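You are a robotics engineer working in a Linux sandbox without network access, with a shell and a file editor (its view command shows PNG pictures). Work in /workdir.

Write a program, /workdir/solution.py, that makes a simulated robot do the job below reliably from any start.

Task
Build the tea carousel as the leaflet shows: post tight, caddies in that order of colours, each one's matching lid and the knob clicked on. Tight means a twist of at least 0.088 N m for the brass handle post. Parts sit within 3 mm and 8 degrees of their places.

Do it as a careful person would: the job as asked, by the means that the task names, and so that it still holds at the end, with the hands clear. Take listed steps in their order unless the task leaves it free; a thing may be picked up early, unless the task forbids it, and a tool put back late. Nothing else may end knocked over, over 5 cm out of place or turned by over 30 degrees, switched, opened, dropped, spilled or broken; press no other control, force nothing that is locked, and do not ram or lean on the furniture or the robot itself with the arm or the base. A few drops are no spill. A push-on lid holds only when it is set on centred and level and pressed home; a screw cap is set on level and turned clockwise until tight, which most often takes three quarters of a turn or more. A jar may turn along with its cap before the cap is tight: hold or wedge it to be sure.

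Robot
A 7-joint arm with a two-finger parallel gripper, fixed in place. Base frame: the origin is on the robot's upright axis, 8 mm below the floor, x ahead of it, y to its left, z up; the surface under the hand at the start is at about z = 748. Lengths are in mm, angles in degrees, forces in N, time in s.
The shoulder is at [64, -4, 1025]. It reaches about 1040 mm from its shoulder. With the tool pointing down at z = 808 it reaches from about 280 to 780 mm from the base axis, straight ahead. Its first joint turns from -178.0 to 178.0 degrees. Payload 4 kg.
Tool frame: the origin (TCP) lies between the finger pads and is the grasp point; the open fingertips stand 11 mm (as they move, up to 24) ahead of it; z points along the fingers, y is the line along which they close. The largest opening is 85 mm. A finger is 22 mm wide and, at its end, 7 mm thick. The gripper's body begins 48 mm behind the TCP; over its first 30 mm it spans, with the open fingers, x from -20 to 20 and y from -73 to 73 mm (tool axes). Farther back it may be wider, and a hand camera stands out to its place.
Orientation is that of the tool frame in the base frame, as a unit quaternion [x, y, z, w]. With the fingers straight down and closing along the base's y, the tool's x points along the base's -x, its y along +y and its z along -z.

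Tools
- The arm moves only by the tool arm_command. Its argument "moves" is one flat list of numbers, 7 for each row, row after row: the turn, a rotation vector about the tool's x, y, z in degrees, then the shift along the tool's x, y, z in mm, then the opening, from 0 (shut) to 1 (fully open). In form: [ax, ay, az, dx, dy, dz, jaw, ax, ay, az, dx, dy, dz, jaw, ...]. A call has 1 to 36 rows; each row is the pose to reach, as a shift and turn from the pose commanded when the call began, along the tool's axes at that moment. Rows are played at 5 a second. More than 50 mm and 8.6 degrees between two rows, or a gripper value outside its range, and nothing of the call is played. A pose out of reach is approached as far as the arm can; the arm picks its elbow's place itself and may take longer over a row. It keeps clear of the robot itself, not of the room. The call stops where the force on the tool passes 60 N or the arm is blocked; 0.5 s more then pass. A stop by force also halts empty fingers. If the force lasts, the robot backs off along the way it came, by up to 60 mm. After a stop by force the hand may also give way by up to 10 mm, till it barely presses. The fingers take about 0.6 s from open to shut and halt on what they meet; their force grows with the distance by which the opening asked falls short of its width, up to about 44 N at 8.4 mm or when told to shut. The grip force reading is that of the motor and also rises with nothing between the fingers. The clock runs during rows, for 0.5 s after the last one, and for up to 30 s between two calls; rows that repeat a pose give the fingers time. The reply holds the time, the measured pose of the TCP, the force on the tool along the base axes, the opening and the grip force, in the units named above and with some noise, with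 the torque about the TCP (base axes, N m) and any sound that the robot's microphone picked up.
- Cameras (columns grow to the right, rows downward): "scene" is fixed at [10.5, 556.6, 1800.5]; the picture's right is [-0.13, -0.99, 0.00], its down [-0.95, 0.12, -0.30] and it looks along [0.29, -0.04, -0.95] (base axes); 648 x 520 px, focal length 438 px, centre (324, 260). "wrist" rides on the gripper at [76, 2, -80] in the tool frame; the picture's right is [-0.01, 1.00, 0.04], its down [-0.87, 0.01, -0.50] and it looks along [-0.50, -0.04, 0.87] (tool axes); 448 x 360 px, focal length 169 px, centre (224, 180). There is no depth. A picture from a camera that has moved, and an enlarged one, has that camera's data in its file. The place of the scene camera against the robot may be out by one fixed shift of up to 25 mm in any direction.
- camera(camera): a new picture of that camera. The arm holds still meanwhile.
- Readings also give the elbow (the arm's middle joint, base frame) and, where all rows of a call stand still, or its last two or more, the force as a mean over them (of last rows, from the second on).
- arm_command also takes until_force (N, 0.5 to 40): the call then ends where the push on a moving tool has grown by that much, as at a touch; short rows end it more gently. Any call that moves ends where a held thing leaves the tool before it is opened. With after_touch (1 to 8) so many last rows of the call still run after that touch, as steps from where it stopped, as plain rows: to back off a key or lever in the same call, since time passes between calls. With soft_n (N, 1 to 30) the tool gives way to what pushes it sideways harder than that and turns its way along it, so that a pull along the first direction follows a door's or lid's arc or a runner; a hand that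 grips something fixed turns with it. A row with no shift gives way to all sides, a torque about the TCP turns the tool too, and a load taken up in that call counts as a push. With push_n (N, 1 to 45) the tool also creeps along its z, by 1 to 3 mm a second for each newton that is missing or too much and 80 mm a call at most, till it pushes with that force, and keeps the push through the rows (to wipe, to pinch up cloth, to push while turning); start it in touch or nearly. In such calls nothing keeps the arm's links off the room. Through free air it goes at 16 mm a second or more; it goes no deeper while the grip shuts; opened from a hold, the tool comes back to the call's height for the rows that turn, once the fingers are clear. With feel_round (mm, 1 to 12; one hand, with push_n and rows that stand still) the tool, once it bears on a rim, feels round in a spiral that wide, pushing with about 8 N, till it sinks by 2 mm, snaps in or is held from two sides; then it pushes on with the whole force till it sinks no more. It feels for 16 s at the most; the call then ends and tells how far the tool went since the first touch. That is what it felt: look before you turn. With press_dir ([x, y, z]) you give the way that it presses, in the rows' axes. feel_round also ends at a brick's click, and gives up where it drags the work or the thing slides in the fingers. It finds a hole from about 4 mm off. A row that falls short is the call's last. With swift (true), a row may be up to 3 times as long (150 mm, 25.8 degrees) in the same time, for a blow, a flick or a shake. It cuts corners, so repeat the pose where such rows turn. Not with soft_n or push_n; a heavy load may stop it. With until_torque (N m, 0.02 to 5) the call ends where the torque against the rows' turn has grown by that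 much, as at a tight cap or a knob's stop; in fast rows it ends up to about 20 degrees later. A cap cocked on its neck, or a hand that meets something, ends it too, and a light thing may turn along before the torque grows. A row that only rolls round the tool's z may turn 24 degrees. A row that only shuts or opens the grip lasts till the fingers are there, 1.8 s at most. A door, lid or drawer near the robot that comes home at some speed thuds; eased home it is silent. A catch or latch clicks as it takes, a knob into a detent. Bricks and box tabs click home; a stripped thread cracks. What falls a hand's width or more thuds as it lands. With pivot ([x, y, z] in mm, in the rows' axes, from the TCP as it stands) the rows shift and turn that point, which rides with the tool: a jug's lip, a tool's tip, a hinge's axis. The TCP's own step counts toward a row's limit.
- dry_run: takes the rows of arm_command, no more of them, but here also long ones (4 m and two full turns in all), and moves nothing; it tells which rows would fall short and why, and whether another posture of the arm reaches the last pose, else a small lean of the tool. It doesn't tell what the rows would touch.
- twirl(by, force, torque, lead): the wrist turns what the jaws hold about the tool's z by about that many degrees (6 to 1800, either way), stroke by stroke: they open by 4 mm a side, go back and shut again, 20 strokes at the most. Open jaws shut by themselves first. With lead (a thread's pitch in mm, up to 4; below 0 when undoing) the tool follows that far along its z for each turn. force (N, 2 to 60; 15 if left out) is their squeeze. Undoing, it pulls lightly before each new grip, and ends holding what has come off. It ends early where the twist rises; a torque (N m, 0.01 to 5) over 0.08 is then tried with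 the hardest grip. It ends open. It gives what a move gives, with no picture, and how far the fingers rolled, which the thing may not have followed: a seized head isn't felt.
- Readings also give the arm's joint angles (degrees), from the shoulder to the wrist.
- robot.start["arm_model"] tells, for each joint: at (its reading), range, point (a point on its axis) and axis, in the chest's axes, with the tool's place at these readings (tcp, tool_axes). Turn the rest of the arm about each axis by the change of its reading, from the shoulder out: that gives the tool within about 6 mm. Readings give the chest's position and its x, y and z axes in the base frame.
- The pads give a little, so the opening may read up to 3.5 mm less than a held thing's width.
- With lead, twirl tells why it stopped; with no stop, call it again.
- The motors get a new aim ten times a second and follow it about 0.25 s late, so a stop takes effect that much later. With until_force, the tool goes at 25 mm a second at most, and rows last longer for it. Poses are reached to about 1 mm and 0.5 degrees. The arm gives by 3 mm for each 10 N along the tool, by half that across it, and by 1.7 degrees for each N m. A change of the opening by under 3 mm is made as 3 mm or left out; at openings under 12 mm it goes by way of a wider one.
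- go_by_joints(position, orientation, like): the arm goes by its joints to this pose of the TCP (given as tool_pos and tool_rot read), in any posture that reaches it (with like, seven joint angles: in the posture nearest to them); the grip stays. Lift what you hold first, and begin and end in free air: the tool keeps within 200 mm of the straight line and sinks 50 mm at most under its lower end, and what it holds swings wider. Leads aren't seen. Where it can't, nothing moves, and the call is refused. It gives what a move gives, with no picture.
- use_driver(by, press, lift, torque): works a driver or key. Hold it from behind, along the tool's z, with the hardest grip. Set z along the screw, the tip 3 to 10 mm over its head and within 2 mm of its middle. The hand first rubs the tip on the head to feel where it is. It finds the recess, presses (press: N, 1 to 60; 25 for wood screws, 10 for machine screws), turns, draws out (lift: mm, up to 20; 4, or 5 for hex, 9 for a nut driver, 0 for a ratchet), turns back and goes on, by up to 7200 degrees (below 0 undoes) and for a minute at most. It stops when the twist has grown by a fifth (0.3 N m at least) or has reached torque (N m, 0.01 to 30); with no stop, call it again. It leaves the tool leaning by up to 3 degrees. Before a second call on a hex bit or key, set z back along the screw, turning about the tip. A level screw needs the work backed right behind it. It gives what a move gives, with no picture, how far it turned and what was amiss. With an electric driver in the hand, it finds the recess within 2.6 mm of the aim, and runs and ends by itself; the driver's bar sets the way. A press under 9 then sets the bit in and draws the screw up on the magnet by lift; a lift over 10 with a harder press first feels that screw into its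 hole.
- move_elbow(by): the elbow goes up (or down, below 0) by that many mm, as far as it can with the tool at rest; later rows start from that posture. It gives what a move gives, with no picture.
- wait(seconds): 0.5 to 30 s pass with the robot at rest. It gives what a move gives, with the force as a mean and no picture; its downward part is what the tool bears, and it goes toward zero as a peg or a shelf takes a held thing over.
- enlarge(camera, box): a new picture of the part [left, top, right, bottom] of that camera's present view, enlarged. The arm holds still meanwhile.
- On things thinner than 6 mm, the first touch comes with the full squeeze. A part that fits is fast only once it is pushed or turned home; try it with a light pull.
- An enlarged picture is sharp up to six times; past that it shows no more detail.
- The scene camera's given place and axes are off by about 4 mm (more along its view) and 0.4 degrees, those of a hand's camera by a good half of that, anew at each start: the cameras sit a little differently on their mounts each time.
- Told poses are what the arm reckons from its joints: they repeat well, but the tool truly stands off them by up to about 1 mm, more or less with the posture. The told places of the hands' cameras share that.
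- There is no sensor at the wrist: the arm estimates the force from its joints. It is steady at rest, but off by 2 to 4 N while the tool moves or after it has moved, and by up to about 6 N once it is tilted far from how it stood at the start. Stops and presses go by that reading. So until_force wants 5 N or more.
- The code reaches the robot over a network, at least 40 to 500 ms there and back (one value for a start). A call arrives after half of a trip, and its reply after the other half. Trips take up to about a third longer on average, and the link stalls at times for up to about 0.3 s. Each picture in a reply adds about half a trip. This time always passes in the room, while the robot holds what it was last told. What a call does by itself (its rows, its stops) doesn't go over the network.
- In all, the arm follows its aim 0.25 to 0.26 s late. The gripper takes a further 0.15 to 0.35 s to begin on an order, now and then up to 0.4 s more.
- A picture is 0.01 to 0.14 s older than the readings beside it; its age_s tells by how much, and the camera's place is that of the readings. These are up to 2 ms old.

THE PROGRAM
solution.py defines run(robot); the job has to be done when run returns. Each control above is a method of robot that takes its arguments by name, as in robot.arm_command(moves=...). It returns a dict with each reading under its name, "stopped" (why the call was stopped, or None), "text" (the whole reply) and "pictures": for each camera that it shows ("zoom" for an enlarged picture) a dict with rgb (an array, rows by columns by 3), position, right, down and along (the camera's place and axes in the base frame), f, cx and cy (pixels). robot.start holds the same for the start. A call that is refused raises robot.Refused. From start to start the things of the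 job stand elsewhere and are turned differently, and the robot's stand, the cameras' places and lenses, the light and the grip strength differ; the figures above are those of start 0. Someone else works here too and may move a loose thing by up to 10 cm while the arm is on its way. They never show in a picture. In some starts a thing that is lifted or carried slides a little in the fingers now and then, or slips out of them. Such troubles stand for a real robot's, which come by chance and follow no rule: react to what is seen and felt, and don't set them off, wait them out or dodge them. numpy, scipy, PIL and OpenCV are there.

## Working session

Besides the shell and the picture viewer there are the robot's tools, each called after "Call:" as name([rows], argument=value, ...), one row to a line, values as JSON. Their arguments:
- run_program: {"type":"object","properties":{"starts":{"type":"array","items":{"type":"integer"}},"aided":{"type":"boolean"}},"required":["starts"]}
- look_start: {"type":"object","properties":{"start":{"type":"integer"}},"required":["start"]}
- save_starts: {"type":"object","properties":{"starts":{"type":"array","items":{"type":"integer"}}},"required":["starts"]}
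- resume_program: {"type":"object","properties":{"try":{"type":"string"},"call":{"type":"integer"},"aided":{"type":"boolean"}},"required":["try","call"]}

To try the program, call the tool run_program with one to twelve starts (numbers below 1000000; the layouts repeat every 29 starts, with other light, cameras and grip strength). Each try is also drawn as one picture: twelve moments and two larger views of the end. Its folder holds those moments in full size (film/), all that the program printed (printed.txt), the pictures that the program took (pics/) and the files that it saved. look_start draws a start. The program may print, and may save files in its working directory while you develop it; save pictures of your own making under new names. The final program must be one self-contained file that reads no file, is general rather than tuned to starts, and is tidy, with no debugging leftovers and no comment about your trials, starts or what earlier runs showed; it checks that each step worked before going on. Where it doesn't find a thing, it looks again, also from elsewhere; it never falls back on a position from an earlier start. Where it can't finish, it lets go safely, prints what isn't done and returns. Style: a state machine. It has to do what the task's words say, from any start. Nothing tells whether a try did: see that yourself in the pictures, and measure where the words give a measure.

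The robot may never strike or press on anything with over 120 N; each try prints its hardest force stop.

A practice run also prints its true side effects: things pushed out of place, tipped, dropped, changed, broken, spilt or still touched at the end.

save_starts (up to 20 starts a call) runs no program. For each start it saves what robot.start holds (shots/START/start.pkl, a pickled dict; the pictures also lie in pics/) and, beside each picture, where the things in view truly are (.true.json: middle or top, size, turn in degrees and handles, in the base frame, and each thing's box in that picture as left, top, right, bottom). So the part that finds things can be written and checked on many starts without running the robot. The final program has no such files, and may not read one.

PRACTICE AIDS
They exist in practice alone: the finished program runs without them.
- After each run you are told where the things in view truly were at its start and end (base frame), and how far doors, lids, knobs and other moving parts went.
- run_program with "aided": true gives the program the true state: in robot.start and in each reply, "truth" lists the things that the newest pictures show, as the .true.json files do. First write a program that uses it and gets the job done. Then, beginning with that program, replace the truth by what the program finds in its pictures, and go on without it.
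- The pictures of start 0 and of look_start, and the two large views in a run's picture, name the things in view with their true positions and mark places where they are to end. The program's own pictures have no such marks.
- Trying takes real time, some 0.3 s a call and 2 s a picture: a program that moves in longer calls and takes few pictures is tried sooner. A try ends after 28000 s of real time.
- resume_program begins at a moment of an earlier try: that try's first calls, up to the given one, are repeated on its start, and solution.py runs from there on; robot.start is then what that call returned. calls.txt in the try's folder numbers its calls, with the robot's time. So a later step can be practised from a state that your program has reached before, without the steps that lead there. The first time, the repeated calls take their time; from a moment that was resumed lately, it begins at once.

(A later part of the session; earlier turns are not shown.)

Call:
run_program(starts=[87,88,89,90,92,93,94,95,96,97,98,102], aided=true)

```text
start 87: the program ran to its end; ended at 4442 s after 1247 calls; force stops 0; side effects: tea white on the floor; picture: runs/036_start87/film.png
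truly, at the start (base frame, mm): marble carousel foot middle [368.0, 583.0, 797.0], turned -176.0 degrees; steel bearing middle [19.0, 633.0, 761.0], turned 129.0 degrees; wooden turntable middle [153.0, 723.0, 778.0], turned 165.0 degrees; red tea caddy middle [671.0, 335.0, 776.0], turned -25.0 degrees; yellow tea caddy middle [258.0, 384.0, 785.0], turned 28.0 degrees; green tea caddy middle [482.0, 267.0, 785.0], turned 81.0 degrees; blue tea caddy middle [536.0, 324.0, 785.0], turned -169.0 degrees; white tea caddy middle [445.0, 149.0, 776.0], turned -165.0 degrees; black tea caddy middle [494.0, 522.0, 785.0], turned 54.0 degrees; brass handle post middle [71.0, 579.0, 768.0], turned 57.0 degrees; wooden knob middle [146.0, 520.0, 771.0], turned 82.0 degrees; red caddy lid middle [403.0, 326.0, 764.0], turned -16.0 degrees; yellow caddy lid middle [175.0, 433.0, 764.0], turned 35.0 degrees; green caddy lid middle [284.0, 307.0, 764.0], turned 60.0 degrees; blue caddy lid middle [417.0, 465.0, 764.0], turned 115.0 degrees; white caddy lid middle [327.0, 300.0, 764.0], turned 21.0 degrees
truly, at the end (base frame, mm): wooden turntable middle [368.0, 586.0, 804.0], turned -81.0 degrees; red tea caddy middle [377.0, 527.0, 819.0], turned 60.0 degrees; yellow tea caddy middle [422.0, 564.0, 819.0], turned 156.0 degrees; green tea caddy middle [413.0, 622.0, 819.0], turned 106.0 degrees; blue tea caddy middle [536.0, 324.0, 785.0], turned -169.0 degrees; white tea caddy middle [307.0, 136.0, 29.0], turned -24.0 degrees; black tea caddy middle [322.0, 549.0, 819.0], turned 78.0 degrees; brass handle post middle [368.0, 585.0, 863.0], turned -133.0 degrees; wooden knob middle [368.0, 585.0, 906.0], turned 116.0 degrees; red caddy lid middle [403.0, 326.0, 764.0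], turned -16.0 degrees; yellow caddy lid middle [175.0, 433.0, 764.0], turned 35.0 degrees; green caddy lid middle [284.0, 307.0, 764.0], turned 60.0 degrees; blue caddy lid middle [417.0, 465.0, 764.0], turned 115.0 degrees; white caddy lid middle [327.0, 300.0, 764.0], turned 21.0 degrees; black caddy lid middle [345.0, 415.0, 764.0], turned -177.0 degrees
Colours, clockwise from above: green, yellow, red, black, white, blue
The post took a twist of 0.28 N m.
Setback in PICK (knob): the fingers did not get hold of the knob
Setback in MOUNT (white caddy): stopped in row 10: the held thing left the tool; the commanded pose is now the measured one
Not done: white caddy, blue caddy, green lid, yellow lid, red lid, black lid, white lid, blue lid

start 88: the program ran to its end; ended at 1347 s after 663 calls; force stops 0; side effects: none; picture: runs/036_start88/film.png
truly, at the start (base frame, mm): marble carousel foot middle [558.0, 206.0, 803.0], turned -87.0 degrees; steel bearing middle [432.0, 581.0, 753.0], turned 100.0 degrees; wooden turntable middle [623.0, 419.0, 780.0], turned -55.0 degrees; red tea caddy middle [675.0, -31.0, 789.0], turned -8.0 degrees; yellow tea caddy middle [625.0, -189.0, 780.0], turned -97.0 degrees; green tea caddy middle [672.0, 200.0, 789.0], turned 96.0 degrees; blue tea caddy middle [394.0, -58.0, 789.0], turned -80.0 degrees; white tea caddy middle [715.0, -96.0, 785.0], turned 84.0 degrees; black tea caddy middle [671.0, 76.0, 789.0], turned -119.0 degrees; brass handle post middle [393.0, 437.0, 768.0], turned 103.0 degrees; wooden knob middle [416.0, 279.0, 774.0], turned 87.0 degrees; red caddy lid middle [424.0, -206.0, 757.0], turned -88.0 degrees; yellow caddy lid middle [512.0, 71.0, 765.0], turned -170.0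 degrees; green caddy lid middle [412.0, -131.0, 765.0], turned 72.0 degrees; blue caddy lid middle [416.0, 155.0, 765.0], turned -61.0 degrees; white caddy lid middle [426.0, 62.0, 765.0], turned 148.0 degrees
truly, at the end (base frame, mm): wooden turntable middle [561.0, 209.0, 810.0], turned 22.0 degrees; red tea caddy middle [552.0, 143.0, 827.0], turned -61.0 degrees; yellow tea caddy middle [613.0, 169.0, 827.0], turned -165.0 degrees; green tea caddy middle [622.0, 234.0, 827.0], turned 118.0 degrees; blue tea caddy middle [569.0, 274.0, 827.0], turned -58.0 degrees; white tea caddy middle [509.0, 248.0, 827.0], turned 1.0 degrees; black tea caddy middle [501.0, 184.0, 827.0], turned 173.0 degrees; brass handle post middle [561.0, 209.0, 876.0], turned -115.0 degrees; wooden knob middle [561.0, 209.0, 925.0], turned -71.0 degrees; red caddy lid middle [552.0, 143.0, 856.0], turned 38.0 degrees; yellow caddy lid middle [613.0, 169.0, 856.0], turned -118.0 degrees; green caddy lid middle [622.0, 234.0, 856.0], turned 21.0 degrees; blue caddy lid middle [569.0, 274.0, 856.0], turned 53.0 degrees; white caddy lid middle [509.0, 248.0, 856.0], turned 7.0 degrees; black caddy lid middle [501.0, 184.0, 856.0], turned 98.0 degrees; tea carousel board middle [547.0, 190.0, 753.0], turned -91.0 degrees
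Colours, clockwise from above: green, yellow, red, black, white, blue
The post took a twist of 0.46 N m.
The carousel is built.

start 89: the program ran to its end; ended at 1589 s after 757 calls; force stops 0; side effects: none; picture: runs/036_start89/film.png
truly, at the start (base frame, mm): marble carousel foot middle [299.0, 637.0, 782.0], turned -89.0 degrees; steel bearing middle [-17.0, 707.0, 745.0], turned -137.0 degrees; wooden turntable middle [162.0, 757.0, 762.0], turned 124.0 degrees; blue tea caddy middle [504.0, 465.0, 769.0], turned -20.0 degrees; yellow tea caddy middle [385.0, 471.0, 769.0], turned 25.0 degrees; green tea caddy middle [468.0, 213.0, 761.0], turned 104.0 degrees; red tea caddy middle [603.0, 361.0, 761.0], turned 62.0 degrees; white tea caddy middle [256.0, 403.0, 769.0], turned -178.0 degrees; black tea caddy middle [103.0, 610.0, 769.0], turned -167.0 degrees; brass handle post middle [89.0, 546.0, 751.0], turned 79.0 degrees; wooden knob middle [-4.0, 651.0, 756.0], turned -75.0 degrees; blue caddy lid middle [291.0, 460.0, 749.0], turned 157.0 degrees; yellow caddy lid middle [297.0, 336.0, 749.0], turned 146.0 degrees; green caddy lid middle [359.0, 260.0, 749.0], turned 165.0 degrees; red caddy lid middle [416.0, 330.0, 749.0], turned -147.0 degrees; white caddy lid middle [329.0, 419.0, 749.0], turned -17.0 degrees
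truly, at the end (base frame, mm): wooden turntable middle [302.0, 642.0, 788.0], turned 120.0 degrees; blue tea caddy middle [361.0, 641.0, 803.0], turned 19.0 degrees; yellow tea caddy middle [332.0, 692.0, 803.0], turned -73.0 degrees; green tea caddy middle [274.0, 693.0, 803.0], turned 140.0 degrees; red tea caddy middle [244.0, 642.0, 803.0], turned 147.0 degrees; white tea caddy middle [273.0, 592.0, 803.0], turned -77.0 degrees; black tea caddy middle [330.0, 590.0, 803.0], turned -53.0 degrees; brass handle post middle [301.0, 642.0, 848.0], turned -77.0 degrees; wooden knob middle [301.0, 642.0, 891.0], turned -128.0 degrees; blue caddy lid middle [361.0, 641.0, 830.0], turned 176.0 degrees; yellow caddy lid middle [332.0, 692.0, 830.0], turned 162.0 degrees; green caddy lid middle [274.0, 693.0, 830.0], turned -122.0 degrees; red caddy lid middle [244.0, 642.0, 830.0], turned 95.0 degrees; white caddy lid middle [273.0, 592.0, 830.0], turned 134.0 degrees; black caddy lid middle [330.0, 590.0, 830.0], turned -93.0 degrees; tea carousel board middle [250.0, 584.0, 737.0], turned -50.0 degrees
Colours, clockwise from above: green, yellow, blue, black, white, red
The post took a twist of 0.45 N m.
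The carousel is built.

start 90: the program ran to its end; ended at 1678 s after 771 calls; force stops 0; side effects: none; picture: runs/036_start90/film.png
truly, at the start (base frame, mm): marble carousel foot middle [265.0, 613.0, 781.0], turned -44.0 degrees; steel bearing middle [-38.0, 764.0, 744.0], turned -101.0 degrees; wooden turntable middle [153.0, 792.0, 761.0], turned -61.0 degrees; red tea caddy middle [556.0, 461.0, 769.0], turned -148.0 degrees; yellow tea caddy middle [354.0, 413.0, 769.0], turned -157.0 degrees; green tea caddy middle [460.0, 658.0, 764.0], turned -90.0 degrees; blue tea caddy middle [504.0, 507.0, 769.0], turned 161.0 degrees; white tea caddy middle [394.0, 207.0, 760.0], turned 119.0 degrees; black tea caddy middle [439.0, 461.0, 769.0], turned -50.0 degrees; brass handle post middle [94.0, 600.0, 751.0], turned 158.0 degrees; wooden knob middle [388.0, 544.0, 755.0], turned 84.0 degrees; red caddy lid middle [292.0, 475.0, 747.0], turned -143.0 degrees; yellow caddy lid middle [147.0, 517.0, 747.0], turned -31.0 degrees; green caddy lid middle [537.0, 315.0, 739.0], turned 69.0 degrees; blue caddy lid middle [364.0, 258.0, 747.0], turned -165.0 degrees; white caddy lid middle [439.0, 261.0, 739.0], turned -39.0 degrees
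truly, at the end (base frame, mm): wooden turntable middle [264.0, 617.0, 788.0], turned 38.0 degrees; red tea caddy middle [319.0, 594.0, 803.0], turned 22.0 degrees; green tea caddy middle [256.0, 676.0, 803.0], turned -49.0 degrees; blue tea caddy middle [209.0, 639.0, 803.0], turned 166.0 degrees; white tea caddy middle [217.0, 580.0, 803.0], turned 168.0 degrees; black tea caddy middle [273.0, 558.0, 803.0], turned -165.0 degrees; brass handle post middle [263.0, 617.0, 848.0], turned -6.0 degrees; wooden knob middle [263.0, 617.0, 892.0], turned 124.0 degrees; red caddy lid middle [319.0, 594.0, 830.0], turned -69.0 degrees; yellow caddy lid middle [311.0, 653.0, 830.0], turned 158.0 degrees; green caddy lid middle [256.0, 676.0, 830.0], turned 34.0 degrees; blue caddy lid middle [209.0, 639.0, 830.0], turned 56.0 degrees; white caddy lid middle [217.0, 580.0, 830.0], turned -159.0 degrees; black caddy lid middle [273.0, 558.0, 830.0], turned -57.0 degrees; tea carousel board middle [261.0, 602.0, 736.0], turned -51.0 degrees; tea carousel leaflet middle [513.0, 775.0, 864.0], turned -51.0 degrees
Colours, clockwise from above: green, yellow, red, black, white, blue
The post took a twist of 0.36 N m.
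The carousel is built.

start 92: the program ran to its end; ended at 1573 s after 763 calls; force stops 0; side effects: none; picture: runs/036_start92/film.png
truly, at the start (base frame, mm): marble carousel foot middle [348.0, 578.0, 790.0], turned -180.0 degrees; steel bearing middle [-18.0, 654.0, 754.0], turned -159.0 degrees; wooden turntable middle [151.0, 712.0, 770.0], turned 136.0 degrees; green tea caddy middle [597.0, 297.0, 769.0], turned -100.0 degrees; yellow tea caddy middle [598.0, 429.0, 778.0], turned 59.0 degrees; red tea caddy middle [514.0, 484.0, 778.0], turned 114.0 degrees; blue tea caddy middle [415.0, 340.0, 778.0], turned 101.0 degrees; white tea caddy middle [435.0, 490.0, 778.0], turned 0.0 degrees; black tea caddy middle [652.0, 368.0, 769.0], turned -44.0 degrees; brass handle post middle [87.0, 561.0, 761.0], turned -2.0 degrees; wooden knob middle [107.0, 469.0, 764.0], turned -54.0 degrees; green caddy lid middle [411.0, 213.0, 757.0], turned -119.0 degrees; yellow caddy lid middle [312.0, 285.0, 757.0], turned 177.0 degrees; red caddy lid middle [378.0, 406.0, 757.0], turned 146.0 degrees; blue caddy lid middle [218.0, 391.0, 757.0], turned 91.0 degrees; white caddy lid middle [524.0, 211.0, 748.0], turned -11.0 degrees
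truly, at the end (base frame, mm): wooden turntable middle [351.0, 581.0, 796.0], turned -151.0 degrees; green tea caddy middle [401.0, 551.0, 811.0], turned 107.0 degrees; yellow tea caddy middle [402.0, 609.0, 811.0], turned 79.0 degrees; red tea caddy middle [353.0, 639.0, 811.0], turned 46.0 degrees; blue tea caddy middle [301.0, 611.0, 811.0], turned 141.0 degrees; white tea caddy middle [301.0, 554.0, 811.0], turned -146.0 degrees; black tea caddy middle [350.0, 524.0, 811.0], turned -110.0 degrees; brass handle post middle [350.0, 581.0, 855.0], turned 148.0 degrees; wooden knob middle [350.0, 581.0, 898.0], turned -18.0 degrees; green caddy lid middle [401.0, 551.0, 837.0], turned 93.0 degrees; yellow caddy lid middle [402.0, 609.0, 837.0], turned 42.0 degrees; red caddy lid middle [353.0, 639.0, 837.0], turned 116.0 degrees; blue caddy lid middle [301.0, 611.0, 837.0], turned -104.0 degrees; white caddy lid middle [301.0, 554.0, 837.0], turned 36.0 degrees; black caddy lid middle [350.0, 524.0, 837.0], turned -60.0 degrees; tea carousel board middle [264.0, 519.0, 745.0], turned -42.0 degrees
Colours, clockwise from above: red, yellow, green, black, white, blue
The post took a twist of 0.43 N m.
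Setback in PICK (knob): the fingers did not get hold of the knob
The carousel is built.

start 93: the program ran to its end; ended at 1626 s after 768 calls; force stops 0; side effects: none; picture: runs/036_start93/film.png
truly, at the start (base frame, mm): marble carousel foot middle [286.0, 619.0, 784.0], turned -149.0 degrees; steel bearing middle [12.0, 737.0, 748.0], turned 105.0 degrees; wooden turntable middle [204.0, 806.0, 765.0], turned -155.0 degrees; green tea caddy middle [563.0, 272.0, 764.0], turned 33.0 degrees; yellow tea caddy middle [611.0, 478.0, 772.0], turned -80.0 degrees; red tea caddy middle [636.0, 421.0, 772.0], turned 48.0 degrees; blue tea caddy middle [508.0, 558.0, 772.0], turned 121.0 degrees; white tea caddy middle [484.0, 460.0, 772.0], turned 67.0 degrees; black tea caddy middle [436.0, 495.0, 772.0], turned 50.0 degrees; brass handle post middle [329.0, 482.0, 755.0], turned 140.0 degrees; wooden knob middle [291.0, 438.0, 759.0], turned -96.0 degrees; green caddy lid middle [379.0, 299.0, 751.0], turned 32.0 degrees; yellow caddy lid middle [466.0, 283.0, 751.0], turned -15.0 degrees; red caddy lid middle [431.0, 694.0, 751.0], turned -110.0 degrees; blue caddy lid middle [219.0, 510.0, 751.0], turned -56.0 degrees; white caddy lid middle [516.0, 364.0, 751.0], turned -28.0 degrees
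truly, at the end (base frame, mm): wooden turntable middle [285.0, 623.0, 791.0], turned 105.0 degrees; green tea caddy middle [341.0, 607.0, 806.0], turned 80.0 degrees; yellow tea caddy middle [327.0, 664.0, 806.0], turned 82.0 degrees; red tea caddy middle [271.0, 679.0, 806.0], turned -120.0 degrees; blue tea caddy middle [229.0, 638.0, 806.0], turned 105.0 degrees; white tea caddy middle [245.0, 582.0, 806.0], turned -55.0 degrees; black tea caddy middle [300.0, 567.0, 806.0], turned -11.0 degrees; brass handle post middle [285.0, 623.0, 850.0], turned -133.0 degrees; wooden knob middle [285.0, 623.0, 892.0], turned 172.0 degrees; green caddy lid middle [341.0, 607.0, 832.0], turned -36.0 degrees; yellow caddy lid middle [327.0, 664.0, 832.0], turned -11.0 degrees; red caddy lid middle [271.0, 679.0, 832.0], turned -65.0 degrees; blue caddy lid middle [229.0, 638.0, 832.0], turned 52.0 degrees; white caddy lid middle [245.0, 582.0, 832.0], turned 155.0 degrees; black caddy lid middle [300.0, 567.0, 832.0], turned -155.0 degrees; tea carousel board middle [315.0, 590.0, 740.0], turned -49.0 degrees
Colours, clockwise from above: red, yellow, green, black, white, blue
Setback in MOUNT (bearing): stopped in row 5: the held thing left the tool; the commanded pose is now the measured one
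The post took a twist of 0.30 N m.
The carousel is built.

start 94: the program ran to its end; ended at 1530 s after 744 calls; force stops 0; side effects: none; picture: runs/036_start94/film.png
truly, at the start (base frame, mm): marble carousel foot middle [213.0, 552.0, 792.0], turned -27.0 degrees; steel bearing middle [-117.0, 649.0, 751.0], turned 111.0 degrees; wooden turntable middle [74.0, 686.0, 771.0], turned 9.0 degrees; red tea caddy middle [379.0, 616.0, 762.0], turned -41.0 degrees; yellow tea caddy middle [297.0, 444.0, 779.0], turned 142.0 degrees; green tea caddy middle [281.0, 628.0, 779.0], turned -131.0 degrees; blue tea caddy middle [484.0, 281.0, 770.0], turned -24.0 degrees; white tea caddy middle [562.0, 334.0, 770.0], turned -127.0 degrees; black tea caddy middle [434.0, 491.0, 779.0], turned 57.0 degrees; brass handle post middle [152.0, 432.0, 761.0], turned 91.0 degrees; wooden knob middle [39.0, 543.0, 765.0], turned 31.0 degrees; red caddy lid middle [228.0, 324.0, 757.0], turned -180.0 degrees; yellow caddy lid middle [248.0, 409.0, 757.0], turned 103.0 degrees; green caddy lid middle [419.0, 178.0, 748.0], turned -142.0 degrees; blue caddy lid middle [361.0, 411.0, 757.0], turned -55.0 degrees; white caddy lid middle [544.0, 438.0, 756.0], turned 50.0 degrees
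truly, at the end (base frame, mm): wooden turntable middle [212.0, 558.0, 798.0], turned -161.0 degrees; red tea caddy middle [166.0, 599.0, 814.0], turned 101.0 degrees; yellow tea caddy middle [154.0, 539.0, 814.0], turned -20.0 degrees; green tea caddy middle [200.0, 499.0, 814.0], turned -142.0 degrees; blue tea caddy middle [257.0, 517.0, 814.0], turned 177.0 degrees; white tea caddy middle [270.0, 577.0, 814.0], turned -49.0 degrees; black tea caddy middle [224.0, 618.0, 814.0], turned 149.0 degrees; brass handle post middle [212.0, 557.0, 861.0], turned 48.0 degrees; wooden knob middle [212.0, 557.0, 905.0], turned 45.0 degrees; red caddy lid middle [166.0, 599.0, 842.0], turned 166.0 degrees; yellow caddy lid middle [154.0, 539.0, 842.0], turned -24.0 degrees; green caddy lid middle [200.0, 499.0, 842.0], turned 0.0 degrees; blue caddy lid middle [257.0, 517.0, 842.0], turned -99.0 degrees; white caddy lid middle [270.0, 577.0, 842.0], turned 158.0 degrees; black caddy lid middle [224.0, 618.0, 842.0], turned -157.0 degrees; tea carousel board middle [212.0, 519.0, 745.0], turned -41.0 degrees
Colours, clockwise from above: green, yellow, red, black, white, blue
The post took a twist of 0.47 N m.
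The carousel is built.

start 95: the program ran to its end; ended at 2073 s after 848 calls; force stops 0; side effects: none; picture: runs/036_start95/film.png
truly, at the start (base frame, mm): marble carousel foot middle [404.0, 528.0, 792.0], turned -67.0 degrees; steel bearing middle [124.0, 699.0, 753.0], turned 127.0 degrees; wooden turntable middle [282.0, 732.0, 771.0], turned -65.0 degrees; green tea caddy middle [524.0, 566.0, 779.0], turned 177.0 degrees; yellow tea caddy middle [460.0, 434.0, 779.0], turned -17.0 degrees; red tea caddy middle [693.0, 473.0, 762.0], turned 128.0 degrees; blue tea caddy middle [538.0, 120.0, 770.0], turned 169.0 degrees; white tea caddy middle [768.0, 290.0, 762.0], turned 40.0 degrees; black tea caddy middle [579.0, 353.0, 779.0], turned 98.0 degrees; brass handle post middle [341.0, 450.0, 761.0], turned -47.0 degrees; wooden knob middle [169.0, 626.0, 764.0], turned 50.0 degrees; green caddy lid middle [396.0, 281.0, 757.0], turned -166.0 degrees; yellow caddy lid middle [572.0, 468.0, 757.0], turned 176.0 degrees; red caddy lid middle [467.0, 172.0, 757.0], turned -166.0 degrees; blue caddy lid middle [339.0, 354.0, 757.0], turned -149.0 degrees; white caddy lid middle [644.0, 256.0, 755.0], turned -43.0 degrees
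truly, at the end (base frame, mm): wooden turntable middle [405.0, 530.0, 799.0], turned 137.0 degrees; green tea caddy middle [451.0, 486.0, 815.0], turned -112.0 degrees; red tea caddy middle [420.0, 591.0, 815.0], turned 93.0 degrees; blue tea caddy middle [360.0, 573.0, 815.0], turned -147.0 degrees; white tea caddy middle [345.0, 512.0, 815.0], turned -39.0 degrees; black tea caddy middle [389.0, 469.0, 815.0], turned -174.0 degrees; brass handle post middle [404.0, 530.0, 863.0], turned -25.0 degrees; wooden knob middle [404.0, 530.0, 909.0], turned 42.0 degrees; green caddy lid middle [451.0, 486.0, 844.0], turned 32.0 degrees; yellow caddy lid middle [465.0, 547.0, 844.0], turned 132.0 degrees; red caddy lid middle [420.0, 591.0, 844.0], turned -133.0 degrees; blue caddy lid middle [360.0, 573.0, 844.0], turned -130.0 degrees; white caddy lid middle [345.0, 512.0, 844.0], turned -25.0 degrees; black caddy lid middle [389.0, 469.0, 844.0], turned 10.0 degrees; tea carousel board middle [394.0, 513.0, 744.0], turned -52.0 degrees; tea carousel leaflet middle [578.0, 790.0, 873.0], turned -56.0 degrees
Colours, clockwise from above: red, yellow, green, black, white, blue
The post took a twist of 0.38 N m.
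The carousel is built.

start 96: the program ran to its end; ended at 1680 s after 759 calls; force stops 0; side effects: none; picture: runs/036_start96/film.png
truly, at the start (base frame, mm): marble carousel foot middle [264.0, 577.0, 787.0], turned -120.0 degrees; steel bearing middle [-19.0, 743.0, 750.0], turned 94.0 degrees; wooden turntable middle [165.0, 810.0, 767.0], turned 91.0 degrees; red tea caddy middle [440.0, 243.0, 766.0], turned 54.0 degrees; yellow tea caddy middle [388.0, 508.0, 774.0], turned -169.0 degrees; green tea caddy middle [474.0, 618.0, 770.0], turned -39.0 degrees; blue tea caddy middle [623.0, 411.0, 766.0], turned 43.0 degrees; white tea caddy middle [280.0, 469.0, 774.0], turned -67.0 degrees; black tea caddy middle [376.0, 685.0, 774.0], turned 75.0 degrees; brass handle post middle [94.0, 638.0, 757.0], turned 135.0 degrees; wooden knob middle [100.0, 571.0, 761.0], turned 104.0 degrees; red caddy lid middle [371.0, 275.0, 753.0], turned 171.0 degrees; yellow caddy lid middle [354.0, 436.0, 753.0], turned 122.0 degrees; green caddy lid middle [406.0, 344.0, 753.0], turned -64.0 degrees; blue caddy lid middle [229.0, 434.0, 753.0], turned -44.0 degrees; white caddy lid middle [152.0, 532.0, 753.0], turned -95.0 degrees
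truly, at the end (base frame, mm): wooden turntable middle [262.0, 580.0, 794.0], turned -45.0 degrees; red tea caddy middle [303.0, 538.0, 809.0], turned -127.0 degrees; yellow tea caddy middle [319.0, 595.0, 809.0], turned -141.0 degrees; green tea caddy middle [278.0, 636.0, 809.0], turned 172.0 degrees; blue tea caddy middle [220.0, 621.0, 809.0], turned 22.0 degrees; white tea caddy middle [205.0, 565.0, 809.0], turned -114.0 degrees; black tea caddy middle [247.0, 523.0, 809.0], turned 24.0 degrees; brass handle post middle [262.0, 580.0, 854.0], turned -35.0 degrees; wooden knob middle [262.0, 580.0, 897.0], turned 160.0 degrees; red caddy lid middle [303.0, 538.0, 835.0], turned 99.0 degrees; yellow caddy lid middle [319.0, 595.0, 835.0], turned 171.0 degrees; green caddy lid middle [278.0, 636.0, 835.0], turned -15.0 degrees; blue caddy lid middle [220.0, 621.0, 835.0], turned -27.0 degrees; white caddy lid middle [205.0, 565.0, 835.0], turned -139.0 degrees; black caddy lid middle [247.0, 523.0, 835.0], turned 148.0 degrees; tea carousel board middle [251.0, 607.0, 742.0], turned -47.0 degrees
Colours, clockwise from above: green, yellow, red, black, white, blue
The post took a twist of 0.46 N m.
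The carousel is built.

start 97: the program ran to its end; ended at 1821 s after 727 calls; force stops 0; side effects: none; picture: runs/036_start97/film.png
truly, at the start (base frame, mm): marble carousel foot middle [315.0, 593.0, 797.0], turned -50.0 degrees; steel bearing middle [6.0, 703.0, 761.0], turned 31.0 degrees; wooden turntable middle [182.0, 746.0, 777.0], turned 8.0 degrees; blue tea caddy middle [361.0, 348.0, 785.0], turned 30.0 degrees; yellow tea caddy middle [371.0, 745.0, 781.0], turned 50.0 degrees; red tea caddy middle [428.0, 512.0, 785.0], turned 26.0 degrees; green tea caddy middle [597.0, 318.0, 776.0], turned -45.0 degrees; white tea caddy middle [577.0, 385.0, 785.0], turned -132.0 degrees; black tea caddy middle [461.0, 586.0, 785.0], turned 39.0 degrees; brass handle post middle [37.0, 640.0, 767.0], turned 173.0 degrees; wooden knob middle [243.0, 457.0, 771.0], turned 91.0 degrees; blue caddy lid middle [448.0, 210.0, 760.0], turned 140.0 degrees; yellow caddy lid middle [352.0, 452.0, 764.0], turned -78.0 degrees; red caddy lid middle [523.0, 567.0, 762.0], turned -39.0 degrees; green caddy lid middle [176.0, 526.0, 764.0], turned 99.0 degrees; white caddy lid middle [684.0, 385.0, 755.0], turned 76.0 degrees
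truly, at the end (base frame, mm): wooden turntable middle [316.0, 597.0, 804.0], turned 36.0 degrees; blue tea caddy middle [369.0, 573.0, 819.0], turned 18.0 degrees; yellow tea caddy middle [364.0, 631.0, 819.0], turned 56.0 degrees; red tea caddy middle [311.0, 656.0, 819.0], turned -17.0 degrees; green tea caddy middle [262.0, 622.0, 819.0], turned 4.0 degrees; white tea caddy middle [268.0, 563.0, 819.0], turned -68.0 degrees; black tea caddy middle [321.0, 539.0, 819.0], turned 103.0 degrees; brass handle post middle [315.0, 597.0, 863.0], turned 29.0 degrees; wooden knob middle [315.0, 597.0, 906.0], turned 23.0 degrees; blue caddy lid middle [369.0, 573.0, 845.0], turned 160.0 degrees; yellow caddy lid middle [364.0, 631.0, 845.0], turned 168.0 degrees; red caddy lid middle [311.0, 656.0, 845.0], turned -130.0 degrees; green caddy lid middle [262.0, 622.0, 845.0], turned -164.0 degrees; white caddy lid middle [268.0, 563.0, 845.0], turned 82.0 degrees; black caddy lid middle [321.0, 539.0, 845.0], turned -37.0 degrees; tea carousel board middle [309.0, 566.0, 752.0], turned -47.0 degrees
Colours, clockwise from above: red, yellow, blue, black, white, green
The post took a twist of 0.35 N m.
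Setback in PICK (red lid): the red lid is not where it was expected
The carousel is built.

start 98: the program did not end by itself; ended at 149 s after 66 calls; force stops 0; side effects: none; picture: runs/036_start98/film.png
truly, at the start (base frame, mm): marble carousel foot middle [401.0, 514.0, 781.0], turned -58.0 degrees; steel bearing middle [66.0, 692.0, 744.0], turned -67.0 degrees; wooden turntable middle [267.0, 727.0, 761.0], turned -134.0 degrees; red tea caddy middle [524.0, 656.0, 752.0], turned 131.0 degrees; yellow tea caddy middle [578.0, 442.0, 769.0], turned 23.0 degrees; green tea caddy middle [481.0, 425.0, 769.0], turned 133.0 degrees; blue tea caddy middle [703.0, 268.0, 760.0], turned 47.0 degrees; white tea caddy middle [595.0, 350.0, 769.0], turned -8.0 degrees; black tea caddy middle [263.0, 432.0, 769.0], turned -72.0 degrees; brass handle post middle [183.0, 614.0, 751.0], turned -149.0 degrees; wooden knob middle [121.0, 561.0, 746.0], turned -18.0 degrees; red caddy lid middle [597.0, 237.0, 748.0], turned 176.0 degrees; yellow caddy lid middle [476.0, 179.0, 748.0], turned 166.0 degrees; green caddy lid middle [543.0, 290.0, 748.0], turned -25.0 degrees; blue caddy lid middle [352.0, 272.0, 744.0], turned 77.0 degrees; white caddy lid middle [227.0, 505.0, 748.0], turned -5.0 degrees
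truly, at the end (base frame, mm): marble carousel foot middle [401.0, 514.0, 781.0], turned -58.0 degrees; steel bearing middle [66.0, 692.0, 744.0], turned -67.0 degrees; wooden turntable middle [267.0, 727.0, 761.0], turned -134.0 degrees; red tea caddy middle [524.0, 656.0, 752.0], turned 131.0 degrees; yellow tea caddy middle [578.0, 442.0, 769.0], turned 23.0 degrees; green tea caddy middle [481.0, 425.0, 769.0], turned 133.0 degrees; blue tea caddy middle [703.0, 268.0, 760.0], turned 47.0 degrees; white tea caddy middle [595.0, 350.0, 769.0], turned -8.0 degrees; black tea caddy middle [263.0, 432.0, 769.0], turned -72.0 degrees; brass handle post middle [183.0, 614.0, 751.0], turned -149.0 degrees; wooden knob middle [121.0, 561.0, 746.0], turned -18.0 degrees; red caddy lid middle [597.0, 237.0, 748.0], turned 176.0 degrees; yellow caddy lid middle [476.0, 179.0, 748.0], turned 166.0 degrees; green caddy lid middle [543.0, 290.0, 748.0], turned -25.0 degrees; blue caddy lid middle [352.0, 272.0, 744.0], turned 77.0 degrees; white caddy lid middle [227.0, 505.0, 748.0], turned -5.0 degrees
Colours, clockwise from above: green, yellow, red, black, white, blue

start 102: the program ran to its end; ended at 2646 s after 829 calls; force stops 0; side effects: none; picture: runs/036_start102/film.png
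truly, at the start (base frame, mm): marble carousel foot middle [287.0, 666.0, 796.0], turned -51.0 degrees; steel bearing middle [23.0, 714.0, 754.0], turned -82.0 degrees; wooden turntable middle [151.0, 806.0, 774.0], turned -8.0 degrees; blue tea caddy middle [396.0, 454.0, 782.0], turned -139.0 degrees; yellow tea caddy middle [535.0, 336.0, 774.0], turned -137.0 degrees; red tea caddy middle [375.0, 583.0, 782.0], turned -94.0 degrees; green tea caddy middle [491.0, 263.0, 774.0], turned 77.0 degrees; white tea caddy middle [475.0, 619.0, 782.0], turned 72.0 degrees; black tea caddy middle [105.0, 536.0, 779.0], turned 17.0 degrees; brass handle post middle [186.0, 534.0, 763.0], turned 52.0 degrees; wooden knob middle [-19.0, 668.0, 767.0], turned -29.0 degrees; blue caddy lid middle [462.0, 385.0, 758.0], turned -6.0 degrees; yellow caddy lid middle [399.0, 319.0, 758.0], turned -59.0 degrees; red caddy lid middle [522.0, 506.0, 758.0], turned -21.0 degrees; green caddy lid middle [260.0, 486.0, 758.0], turned 50.0 degrees; white caddy lid middle [630.0, 420.0, 750.0], turned 135.0 degrees
truly, at the end (base frame, mm): marble carousel foot middle [287.0, 666.0, 796.0], turned -51.0 degrees; steel bearing middle [23.0, 714.0, 754.0], turned -82.0 degrees; wooden turntable middle [151.0, 806.0, 774.0], turned -8.0 degrees; blue tea caddy middle [396.0, 454.0, 782.0], turned -139.0 degrees; yellow tea caddy middle [535.0, 336.0, 774.0], turned -137.0 degrees; red tea caddy middle [375.0, 583.0, 782.0], turned -94.0 degrees; green tea caddy middle [491.0, 263.0, 774.0], turned 77.0 degrees; white tea caddy middle [475.0, 619.0, 782.0], turned 72.0 degrees; black tea caddy middle [105.0, 536.0, 779.0], turned 17.0 degrees; brass handle post middle [186.0, 534.0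, 763.0], turned 52.0 degrees; wooden knob middle [-19.0, 668.0, 767.0], turned -29.0 degrees; blue caddy lid middle [462.0, 385.0, 758.0], turned -6.0 degrees; yellow caddy lid middle [399.0, 319.0, 758.0], turned -59.0 degrees; red caddy lid middle [522.0, 506.0, 758.0], turned -21.0 degrees; green caddy lid middle [260.0, 486.0, 758.0], turned 50.0 degrees; white caddy lid middle [630.0, 420.0, 750.0], turned 135.0 degrees
Colours, clockwise from above: red, yellow, blue, black, white, green
Setback in SEARCH (bearing): the arm fell short of its aim
Setback in SEARCH (bearing): the arm fell short of its aim
Setback in SEARCH (bearing): the arm fell short of its aim
Setback in RECOVER (bearing): the arm fell short of its aim
Setback in SEARCH (bearing): the arm fell short of its aim
Setback in SEARCH (bearing): the arm fell short of its aim
Setback in SEARCH (bearing): the arm fell short of its aim
Setback in RECOVER (bearing): the arm fell short of its aim
Setback in RECOVER (bearing): the arm fell short of its aim
Setback in RECOVER (bearing): the arm fell short of its aim
Not done: bearing, turntable, post, knob, red caddy, yellow caddy, blue caddy, black caddy, white caddy, green caddy, red lid, yellow lid, blue lid, black lid, white lid, green lid
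```

```bash
cd /workdir; ls runs/036_start98; tail -5 runs/036_start98/calls.txt | cut -c1-250; cat runs/036_start98/printed.txt; tmp/say 036_start98 | cut -c1-160 | tail -30; tail -3 runs/036_start98/log.txt | cut -c1-300
```

```text
calls.txt
film
film.png
log.txt
meta.json
pics
printed.txt
solution.py
62 140.3 s enlarge
63 145.0 s arm_command
64 145.1 s enlarge
65 148.5 s arm_command
66 148.5 s enlarge
Colours, clockwise from above: green, yellow, red, black, white, blue
MEASURE foot n 1 t 0.0 real 0
READ foot n 25 t 56.4 real 209
SURVEY leaflet n 25 t 56.4 real 210
id 27 g1.00 t0 -> turntable [267.5,726.8,740.1] t0.2 q0.59 e1285 d 2.4 |[0.5,-0.2,-0.0] t0
id 30 g0.95 t0 -> yellow caddy [577.8,442.4,740.8] t0.3 q0.67 e304 d 3.4 |[-0.2,0.3,0.3] t0
id 33 g0.86 t0 -> blue caddy [703.3,268.4,731.4] t0.4 q0.72 e343 d 7.5 |[0.3,0.1,-0.0] t0
id 35 g0.85 t0 -> green caddy [481.1,425.4,740.5] t0.4 q0.70 e326 d 3.8 |[0.2,0.3,0.0] t0
id 37 g0.81 t0 -> white caddy [594.8,349.6,740.9] t0.3 q0.66 e296 d 3.1 |[-0.1,-0.6,0.4] t0
id 39 g0.70 t0 -> black caddy [263.3,432.9,739.8] t0.3 q0.63 e277 d 2.3 |[0.5,0.8,-0.6] t0
id 41 g0.55 t0 -> blue caddy [358.4,255.1,792.5] t156.5 q0.39 e31 d 15.9 |[1.6,-6.6,22.3] t14
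id 43 g0.39 t157 -> blue caddy [370.0,281.0,804.5] t155.4 q0.38 e27 d 16.7 |[7.8,2.9,34.5] t14
id 45 g0.38 t155 -> blue caddy [343.7,296.8,804.4] t157.7 q0.37 e27 d 17.0 |[-4.5,14.6,34.0] t14
id 47 g0.55 t0 -> black caddy [302.9,401.9,796.3] t155.1 q0.26 e3 d 9.7 | nothing
id 49 g0.96 t0 -> red lid [597.5,236.3,739.9] t0.3 q0.70 e167 d 2.9 |[0.6,-0.7,-0.7] t0
id 51 g0.85 t0 -> green lid [543.0,288.7,739.7] t0.5 q0.67 e155 d 2.1 |[0.1,-1.2,-0.9] t0
id 53 g0.84 t0 -> blue lid [353.9,272.4,736.2] t13.7 q0.67 e156 d 2.2 |[0.5,-0.7,-0.6] t14
id 55 g0.67 t14 -> blue lid [353.7,272.7,736.4] t13.4 q0.72 e176 d 0.4 |[0.3,-0.3,-0.5] t14
id 58 g0.83 t0 -> white lid [228.0,504.4,741.0] t0.3 q0.74 e184 d 3.3 |[1.0,-0.6,0.4] t0
id 60 g0.83 t0 -> yellow lid [476.3,178.2,740.4] t0.2 q0.76 e191 d 2.9 |[0.3,-0.8,-0.2] t0
id 62 g0.74 t0 -> black lid [311.9,379.4,739.2] t0.1 q0.61 e134 d 2.1 | nothing
id 64 g0.94 t0 -> bearing [66.5,692.2,740.3] t0.1 q0.65 e140 d 3.0 |[0.5,0.2,0.1] t0
id 66 g0.63 t0 -> knob [121.5,561.6,731.2] t0.2 q0.62 e103 d 6.6 |[0.5,0.5,-0.0] t0
65 arm_c {'moves': 8} t 148.5 p [153.2, 569.4, 848.4] F [-0.32, 0.31, -1.25] M [0.09, -0.04, 0.02] w 85.3 0.0 q [75, 47, -12, 73, 10, 60, -94] 
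66 enlarge {'camera': 'wrist', 'box': [183.75, 149.05, 265.69, 214.89]}
# id 66 g0.63 t0 -> knob [121.5, 561.6, 731.2] t0.2 q0.62 e103 d 6.6 | wooden knob [0.5, 0.5, -0.0] t0
```

```bash
cd /workdir && tmp/say 036_start102 | cut -c1-160 | head -90
```

```text
MEASURE foot n 1 t 0.0 real 0
READ foot n 25 t 65.9 real 204
SURVEY leaflet n 25 t 65.9 real 205
id 27 g0.99 t0 -> turntable [150.9,805.6,749.9] t0.4 q0.40 e584 d 3.9 |[0.1,-0.4,-0.4] t0
id 29 g0.40 t0 -> turntable [151.1,805.6,750.1] t0.2 q0.39 e537 d 0.2 |[0.1,-0.3,-0.2] t0
id 31 g1.14 t0 -> blue caddy [396.0,454.2,749.3] t0.1 q0.56 e222 d 2.4 |[-0.1,0.3,-0.4] t0
id 33 g1.07 t0 -> yellow caddy [536.3,336.4,740.9] t0.4 q0.52 e190 d 8.7 |[1.1,0.4,-0.8] t0
id 35 g1.01 t0 -> white caddy [475.8,619.4,749.9] t0.2 q0.53 e194 d 3.2 |[0.7,0.4,0.2] t0
id 37 g0.97 t0 -> green caddy [492.0,263.3,740.6] t0.5 q0.55 e211 d 9.8 |[0.7,0.2,-1.1] t0
id 39 g0.81 t0 -> red caddy [376.3,583.2,749.5] t0.4 q0.52 e188 d 2.9 |[1.1,0.1,-0.1] t0
id 42 g0.64 t0 -> white caddy [110.0,542.8,747.3] t15.2 q0.49 e155 d 5.9 |[-0.3,0.2,-0.5] t15
id 44 g0.49 t15 -> black caddy [110.6,542.0,746.2] t15.0 q0.46 e148 d 1.3 |[0.2,-0.4,-1.6] t15
id 46 g1.07 t0 -> blue lid [462.3,384.4,748.9] t0.2 q0.48 e86 d 2.4 |[0.3,-0.6,-0.7] t0
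id 48 g0.48 t0 -> blue lid [461.6,384.0,749.0] t0.6 q0.52 e98 d 0.8 |[-0.3,-1.0,-0.7] t0
id 50 g1.06 t0 -> red lid [522.7,506.0,748.7] t0.5 q0.52 e101 d 3.3 |[0.7,0.1,-1.0] t0
id 52 g1.05 t0 -> yellow lid [399.4,319.6,750.0] t0.0 q0.54 e108 d 4.2 |[0.4,0.6,0.3] t0
id 54 g0.97 t0 -> green lid [260.8,486.1,748.4] t0.3 q0.49 e87 d 2.5 |[0.8,0.1,-1.2] t0
id 56 g0.49 t0 -> green lid [260.5,485.3,749.0] t0.9 q0.52 e100 d 0.9 |[0.6,-0.6,-0.7] t0
id 58 g0.96 t0 -> white lid [629.4,419.4,741.3] t0.3 q0.54 e108 d 8.4 |[-0.6,-0.6,-0.4] t0
id 60 g0.78 t0 -> black lid [333.9,367.4,748.0] t17.7 q0.49 e87 d 3.9 | nothing
id 62 g0.49 t18 -> black lid [333.5,366.6,747.2] t18.1 q0.54 e107 d 1.2 | nothing
id 64 g1.00 t0 -> bearing [22.5,713.7,750.2] t0.3 q0.61 e124 d 3.8 |[-0.5,-0.3,0.6] t0
id 66 g0.71 t0 -> knob [-18.3,668.4,749.1] t0.2 q0.51 e72 d 4.2 |[0.6,0.3,-1.2] t0
id 68 g0.48 t95 -> post [160.6,500.0,764.2] t95.1 q0.42 e67 d 0.6 |[1.0,-0.2,-2.6] t95
id 70 g0.42 t95 -> post [160.1,499.8,765.7] t95.5 q0.41 e55 d 1.2 |[0.8,-0.6,-1.5] t95
id 72 g0.41 t96 -> post [160.2,499.8,766.0] t95.3 q0.43 e68 d 0.6 |[0.5,-0.3,-1.0] t95
id 74 g0.38 t84 -> post [160.1,499.6,765.5] t95.3 q0.42 e64 d 5.8 |[0.5,-0.5,-1.5] t95
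id 76 g0.42 t95 -> post [158.4,498.4,762.4] t94.9 q0.47 e85 d 3.4 |[-1.1,-1.8,-4.2] t95
id 78 g0.47 t95 -> post [160.9,500.0,764.5] t95.1 q0.40 e57 d 3.5 |[1.2,-0.0,-2.3] t95
id 80 g0.47 t105 -> post [160.9,500.2,764.6] t95.0 q0.42 e67 d 7.5 |[1.3,0.0,-2.1] t95
id 82 g0.42 t95 -> post [160.2,499.4,765.4] t95.1 q0.41 e54 d 1.2 |[0.8,-0.9,-1.5] t95
id 84 g0.41 t95 -> post [160.0,499.7,765.7] t95.4 q0.41 e60 d 0.7 |[0.3,-0.4,-1.4] t95
id 86 g0.22 t0 -> post [160.3,498.9,767.0] t96.0 q0.36 e42 d 29.4 |[0.5,-1.2,-0.5] t95
id 88 g0.36 t96 -> post [158.9,498.5,762.6] t94.5 q0.45 e77 d 3.5 |[-0.6,-1.7,-3.8] t95
id 90 g0.45 t95 -> post [160.6,499.8,764.4] t95.1 q0.42 e64 d 2.5 |[0.9,-0.2,-2.4] t95
id 92 g0.20 t0 -> post [160.6,500.6,764.4] t95.0 q0.44 e71 d 42.4 |[0.9,0.5,-2.3] t95
id 94 g0.44 t95 -> post [160.0,499.5,765.7] t95.8 q0.40 e52 d 1.7 |[0.7,-0.9,-1.6] t95
id 96 g0.40 t96 -> post [159.8,499.5,765.5] t95.3 q0.42 e65 d 0.6 |[0.2,-0.6,-1.5] t95
SEARCH leaflet n 96 t 303.4 real 608
id 112 g0.47 t95 -> post [160.7,500.2,764.1] t95.1 q0.44 e71 d 0.6 |[1.0,0.1,-2.7] t95
id 114 g0.44 t95 -> post [159.9,499.5,765.6] t95.7 q0.43 e61 d 1.5 |[0.6,-0.9,-1.6] t95
id 116 g0.43 t96 -> post [160.0,499.7,765.7] t95.4 q0.42 e65 d 0.6 |[0.4,-0.5,-1.3] t95
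id 118 g0.37 t84 -> post [160.2,499.1,766.0] t95.4 q0.41 e60 d 5.2 |[0.5,-1.0,-1.0] t95
id 120 g0.41 t95 -> post [158.4,498.2,762.1] t95.0 q0.47 e86 d 4.0 |[-1.1,-2.1,-4.6] t95
id 122 g0.47 t95 -> post [160.6,500.0,764.3] t95.1 q0.41 e63 d 3.5 |[1.0,-0.1,-2.6] t95
id 124 g0.47 t105 -> post [160.9,500.1,764.5] t95.1 q0.44 e73 d 7.5 |[1.2,0.0,-2.4] t95
id 126 g0.44 t95 -> post [159.9,499.4,765.4] t95.8 q0.42 e57 d 1.2 |[0.6,-1.0,-1.9] t95
id 128 g0.42 t96 -> post [159.8,499.2,765.5] t95.5 q0.40 e56 d 0.5 |[0.2,-1.0,-1.6] t95
id 130 g0.24 t0 -> post [159.5,500.2,764.2] t94.8 q0.37 e43 d 31.6 |[-0.0,0.0,-2.5] t95
id 132 g0.37 t95 -> post [158.5,498.2,762.4] t95.1 q0.46 e81 d 3.0 |[-1.0,-2.0,-4.4] t95
id 134 g0.46 t95 -> post [160.9,500.0,764.2] t95.0 q0.42 e66 d 3.5 |[1.2,-0.1,-2.6] t95
id 136 g0.20 t0 -> post [161.1,500.4,764.0] t95.0 q0.42 e66 d 42.9 |[1.5,0.3,-2.7] t95
id 138 g0.42 t95 -> post [160.2,499.2,765.0] t95.1 q0.41 e57 d 1.7 |[0.8,-1.1,-1.9] t95
id 140 g0.41 t95 -> post [160.0,499.5,765.6] t95.5 q0.41 e61 d 0.7 |[0.4,-0.6,-1.5] t95
CHOOSE leaflet n 140 t 443.6 real 744
SEARCH bearing n 140 t 443.6 real 744
id 156 g0.48 t95 -> post [160.6,500.1,764.5] t95.1 q0.43 e69 d 0.9 |[1.0,0.0,-2.3] t95
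id 158 g0.43 t95 -> post [159.8,499.5,765.6] t95.9 q0.44 e63 d 1.2 |[0.5,-1.0,-1.8] t95
id 160 g0.44 t96 -> post [159.9,499.6,765.7] t95.5 q0.44 e71 d 0.6 |[0.3,-0.5,-1.4] t95
id 162 g0.11 t95 -> post [159.8,499.7,765.5] t95.4 q0.37 e48 d 28.8 |[0.2,-0.5,-1.5] t95
id 164 g0.37 t95 -> post [158.9,498.1,762.7] t94.7 q0.46 e81 d 2.9 |[-0.6,-2.1,-3.8] t95
id 166 g0.46 t95 -> post [160.5,500.2,764.7] t95.1 q0.44 e73 d 3.1 |[0.8,0.1,-2.1] t95
id 168 g0.39 t84 -> post [161.1,500.0,764.0] t95.1 q0.44 e72 d 7.4 |[1.4,-0.1,-2.8] t95
id 170 g0.44 t95 -> post [160.0,499.8,765.3] t95.6 q0.43 e60 d 1.3 |[0.7,-0.6,-1.9] t95
id 172 g0.43 t96 -> post [159.8,499.7,765.8] t95.4 q0.45 e74 d 0.9 |[0.0,-0.4,-1.3] t95
id 174 g0.47 t105 -> post [160.0,499.5,765.2] t95.2 q0.44 e72 d 6.2 |[0.3,-0.6,-1.7] t95
id 176 g0.44 t95 -> post [158.5,498.4,762.2] t94.9 q0.44 e75 d 3.3 |[-0.9,-1.8,-4.5] t95
id 178 g0.44 t95 -> post [160.8,499.9,764.5] t95.1 q0.43 e70 d 3.4 |[1.1,-0.2,-2.4] t95
id 180 g0.22 t0 -> post [160.4,499.9,765.2] t95.1 q0.46 e79 d 30.2 |[0.8,-0.3,-1.6] t95
id 182 g0.46 t95 -> post [159.9,499.4,765.6] t96.0 q0.44 e63 d 0.9 |[0.6,-1.1,-1.9] t95
id 184 g0.44 t96 -> post [160.0,499.6,765.7] t95.3 q0.43 e68 d 0.9 |[0.3,-0.5,-1.2] t95
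id 186 g0.21 t0 -> post [159.8,499.7,765.0] t95.1 q0.42 e63 d 41.3 |[0.3,-0.5,-1.9] t95
id 188 g0.42 t95 -> post [158.0,498.1,761.3] t94.7 q0.48 e87 d 4.1 |[-1.4,-2.1,-5.2] t95
id 190 g0.48 t95 -> post [160.8,500.0,764.6] t95.0 q0.41 e62 d 4.5 |[1.2,-0.1,-2.1] t95
id 203 g0.16 t95 -> post [160.0,499.6,765.6] t95.4 q0.43 e70 d 1.8 |[0.4,-0.6,-1.4] t95
id 205 g0.43 t95 -> post [158.9,498.5,762.9] t94.5 q0.45 e76 d 2.6 |[-0.5,-1.7,-3.5] t95
id 207 g0.45 t94 -> post [160.2,499.7,764.9] t95.2 q0.44 e72 d 2.3 |[0.6,-0.4,-2.0] t95
id 209 g0.13 t95 -> post [171.1,510.0,747.6] t7.8 q0.17 e-30 d 35.3 |[-18.8,-19.5,27.3] t95
id 211 g0.14 t105 -> post [160.6,500.3,764.8] t95.1 q0.42 e65 d 7.7 |[1.0,0.2,-2.1] t95
id 213 g0.42 t95 -> post [160.1,499.6,765.8] t95.8 q0.43 e60 d 1.1 |[0.8,-0.8,-1.6] t95
id 215 g0.43 t96 -> post [160.0,499.6,765.8] t95.4 q0.44 e69 d 0.6 |[0.3,-0.5,-1.3] t95
id 219 g0.15 t95 -> post [159.8,499.4,765.6] t95.4 q0.41 e62 d 1.9 |[0.2,-0.7,-1.4] t95
id 221 g0.41 t95 -> post [159.2,498.5,763.4] t94.5 q0.45 e79 d 1.9 |[-0.4,-1.6,-3.0] t95
id 223 g0.45 t95 -> post [160.9,500.1,764.3] t95.1 q0.44 e73 d 2.3 |[1.2,0.0,-2.5] t95
id 225 g0.11 t105 -> post [161.0,500.2,764.1] t95.0 q0.41 e62 d 32.7 |[1.3,0.1,-2.7] t95
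id 227 g0.41 t95 -> post [160.0,499.3,765.6] t96.0 q0.42 e57 d 1.6 |[0.7,-1.1,-1.9] t95
id 229 g0.42 t96 -> post [159.8,499.4,765.7] t95.4 q0.43 e69 d 0.9 |[0.1,-0.6,-1.4] t95
SETBACK SEARCH bearing the arm fell short of its aim
RECOVER bearing n 241 t 779.0 real 1052
id 246 g0.61 t0 -> bearing [23.2,713.3,749.8] t0.4 q0.61 e125 d 0.9 |[0.2,-0.7,0.2] t0
```

```bash
cd /workdir && tmp/say 036_start87 | cut -c1-160 | grep -n -A14 "PICK white caddy" | head -40
```

```text
183:PICK white caddy n 406 t 847.0 real 1325
184-plan 2.2 (((0.0),0),0,54)
185-refit 409 white caddy [445.3,149.3,747.3] t0.1 q0.61 e254 d [-0.1,-0.5,-0.1] |[0.3,0.3,-0.4] t0
186-LIFT white caddy n 411 t 862.8 real 1337
187-refit 413 white caddy [445.4,149.2,771.8] t0.1 q0.51 e152 d [0.1,-0.2,-0.0] |[0.3,-0.8,-1.0] t0
188-MOUNT white caddy n 413 t 864.7 real 1339
189-SETBACK MOUNT white caddy stopped in row 10: the held thing left the tool; the commanded pose is now the measured one
190-RECOVER white caddy n 414 t 867.7 real 1342
191-id 419 g0.51 t0 -> white caddy [410.0,224.6,777.1] t60.3 q0.32 e46 d 35.9 | nothing
192-id 421 g0.32 t60 -> white caddy [426.0,223.8,778.7] t53.9 q0.32 e44 d 17.7 | nothing
193-id 423 g0.32 t54 -> white caddy [434.2,192.7,824.5] t160.4 q0.16 e-20 d 19.8 | nothing
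194-follow 425 turntable [367.5,585.6,782.4] t0.0 q0.54 e698 d [-0.3,0.1,-0.2] spin -0.0 |[-0.5,-0.4,-0.9] t0
195-refit 426 green caddy [413.0,621.8,789.8] t0.1 q0.72 e310 d [0.3,-0.8,-0.1] |[0.1,-0.2,-0.9] t0
196-refit 427 yellow caddy [421.7,564.2,790.3] t0.1 q0.61 e239 d [-0.5,-0.8,0.4] |[-0.2,0.2,-0.4] t0
197-refit 428 red caddy [376.3,527.4,790.5] t0.1 q0.69 e294 d [-0.7,-0.5,0.6] |[-0.6,0.5,-0.3] t0
```

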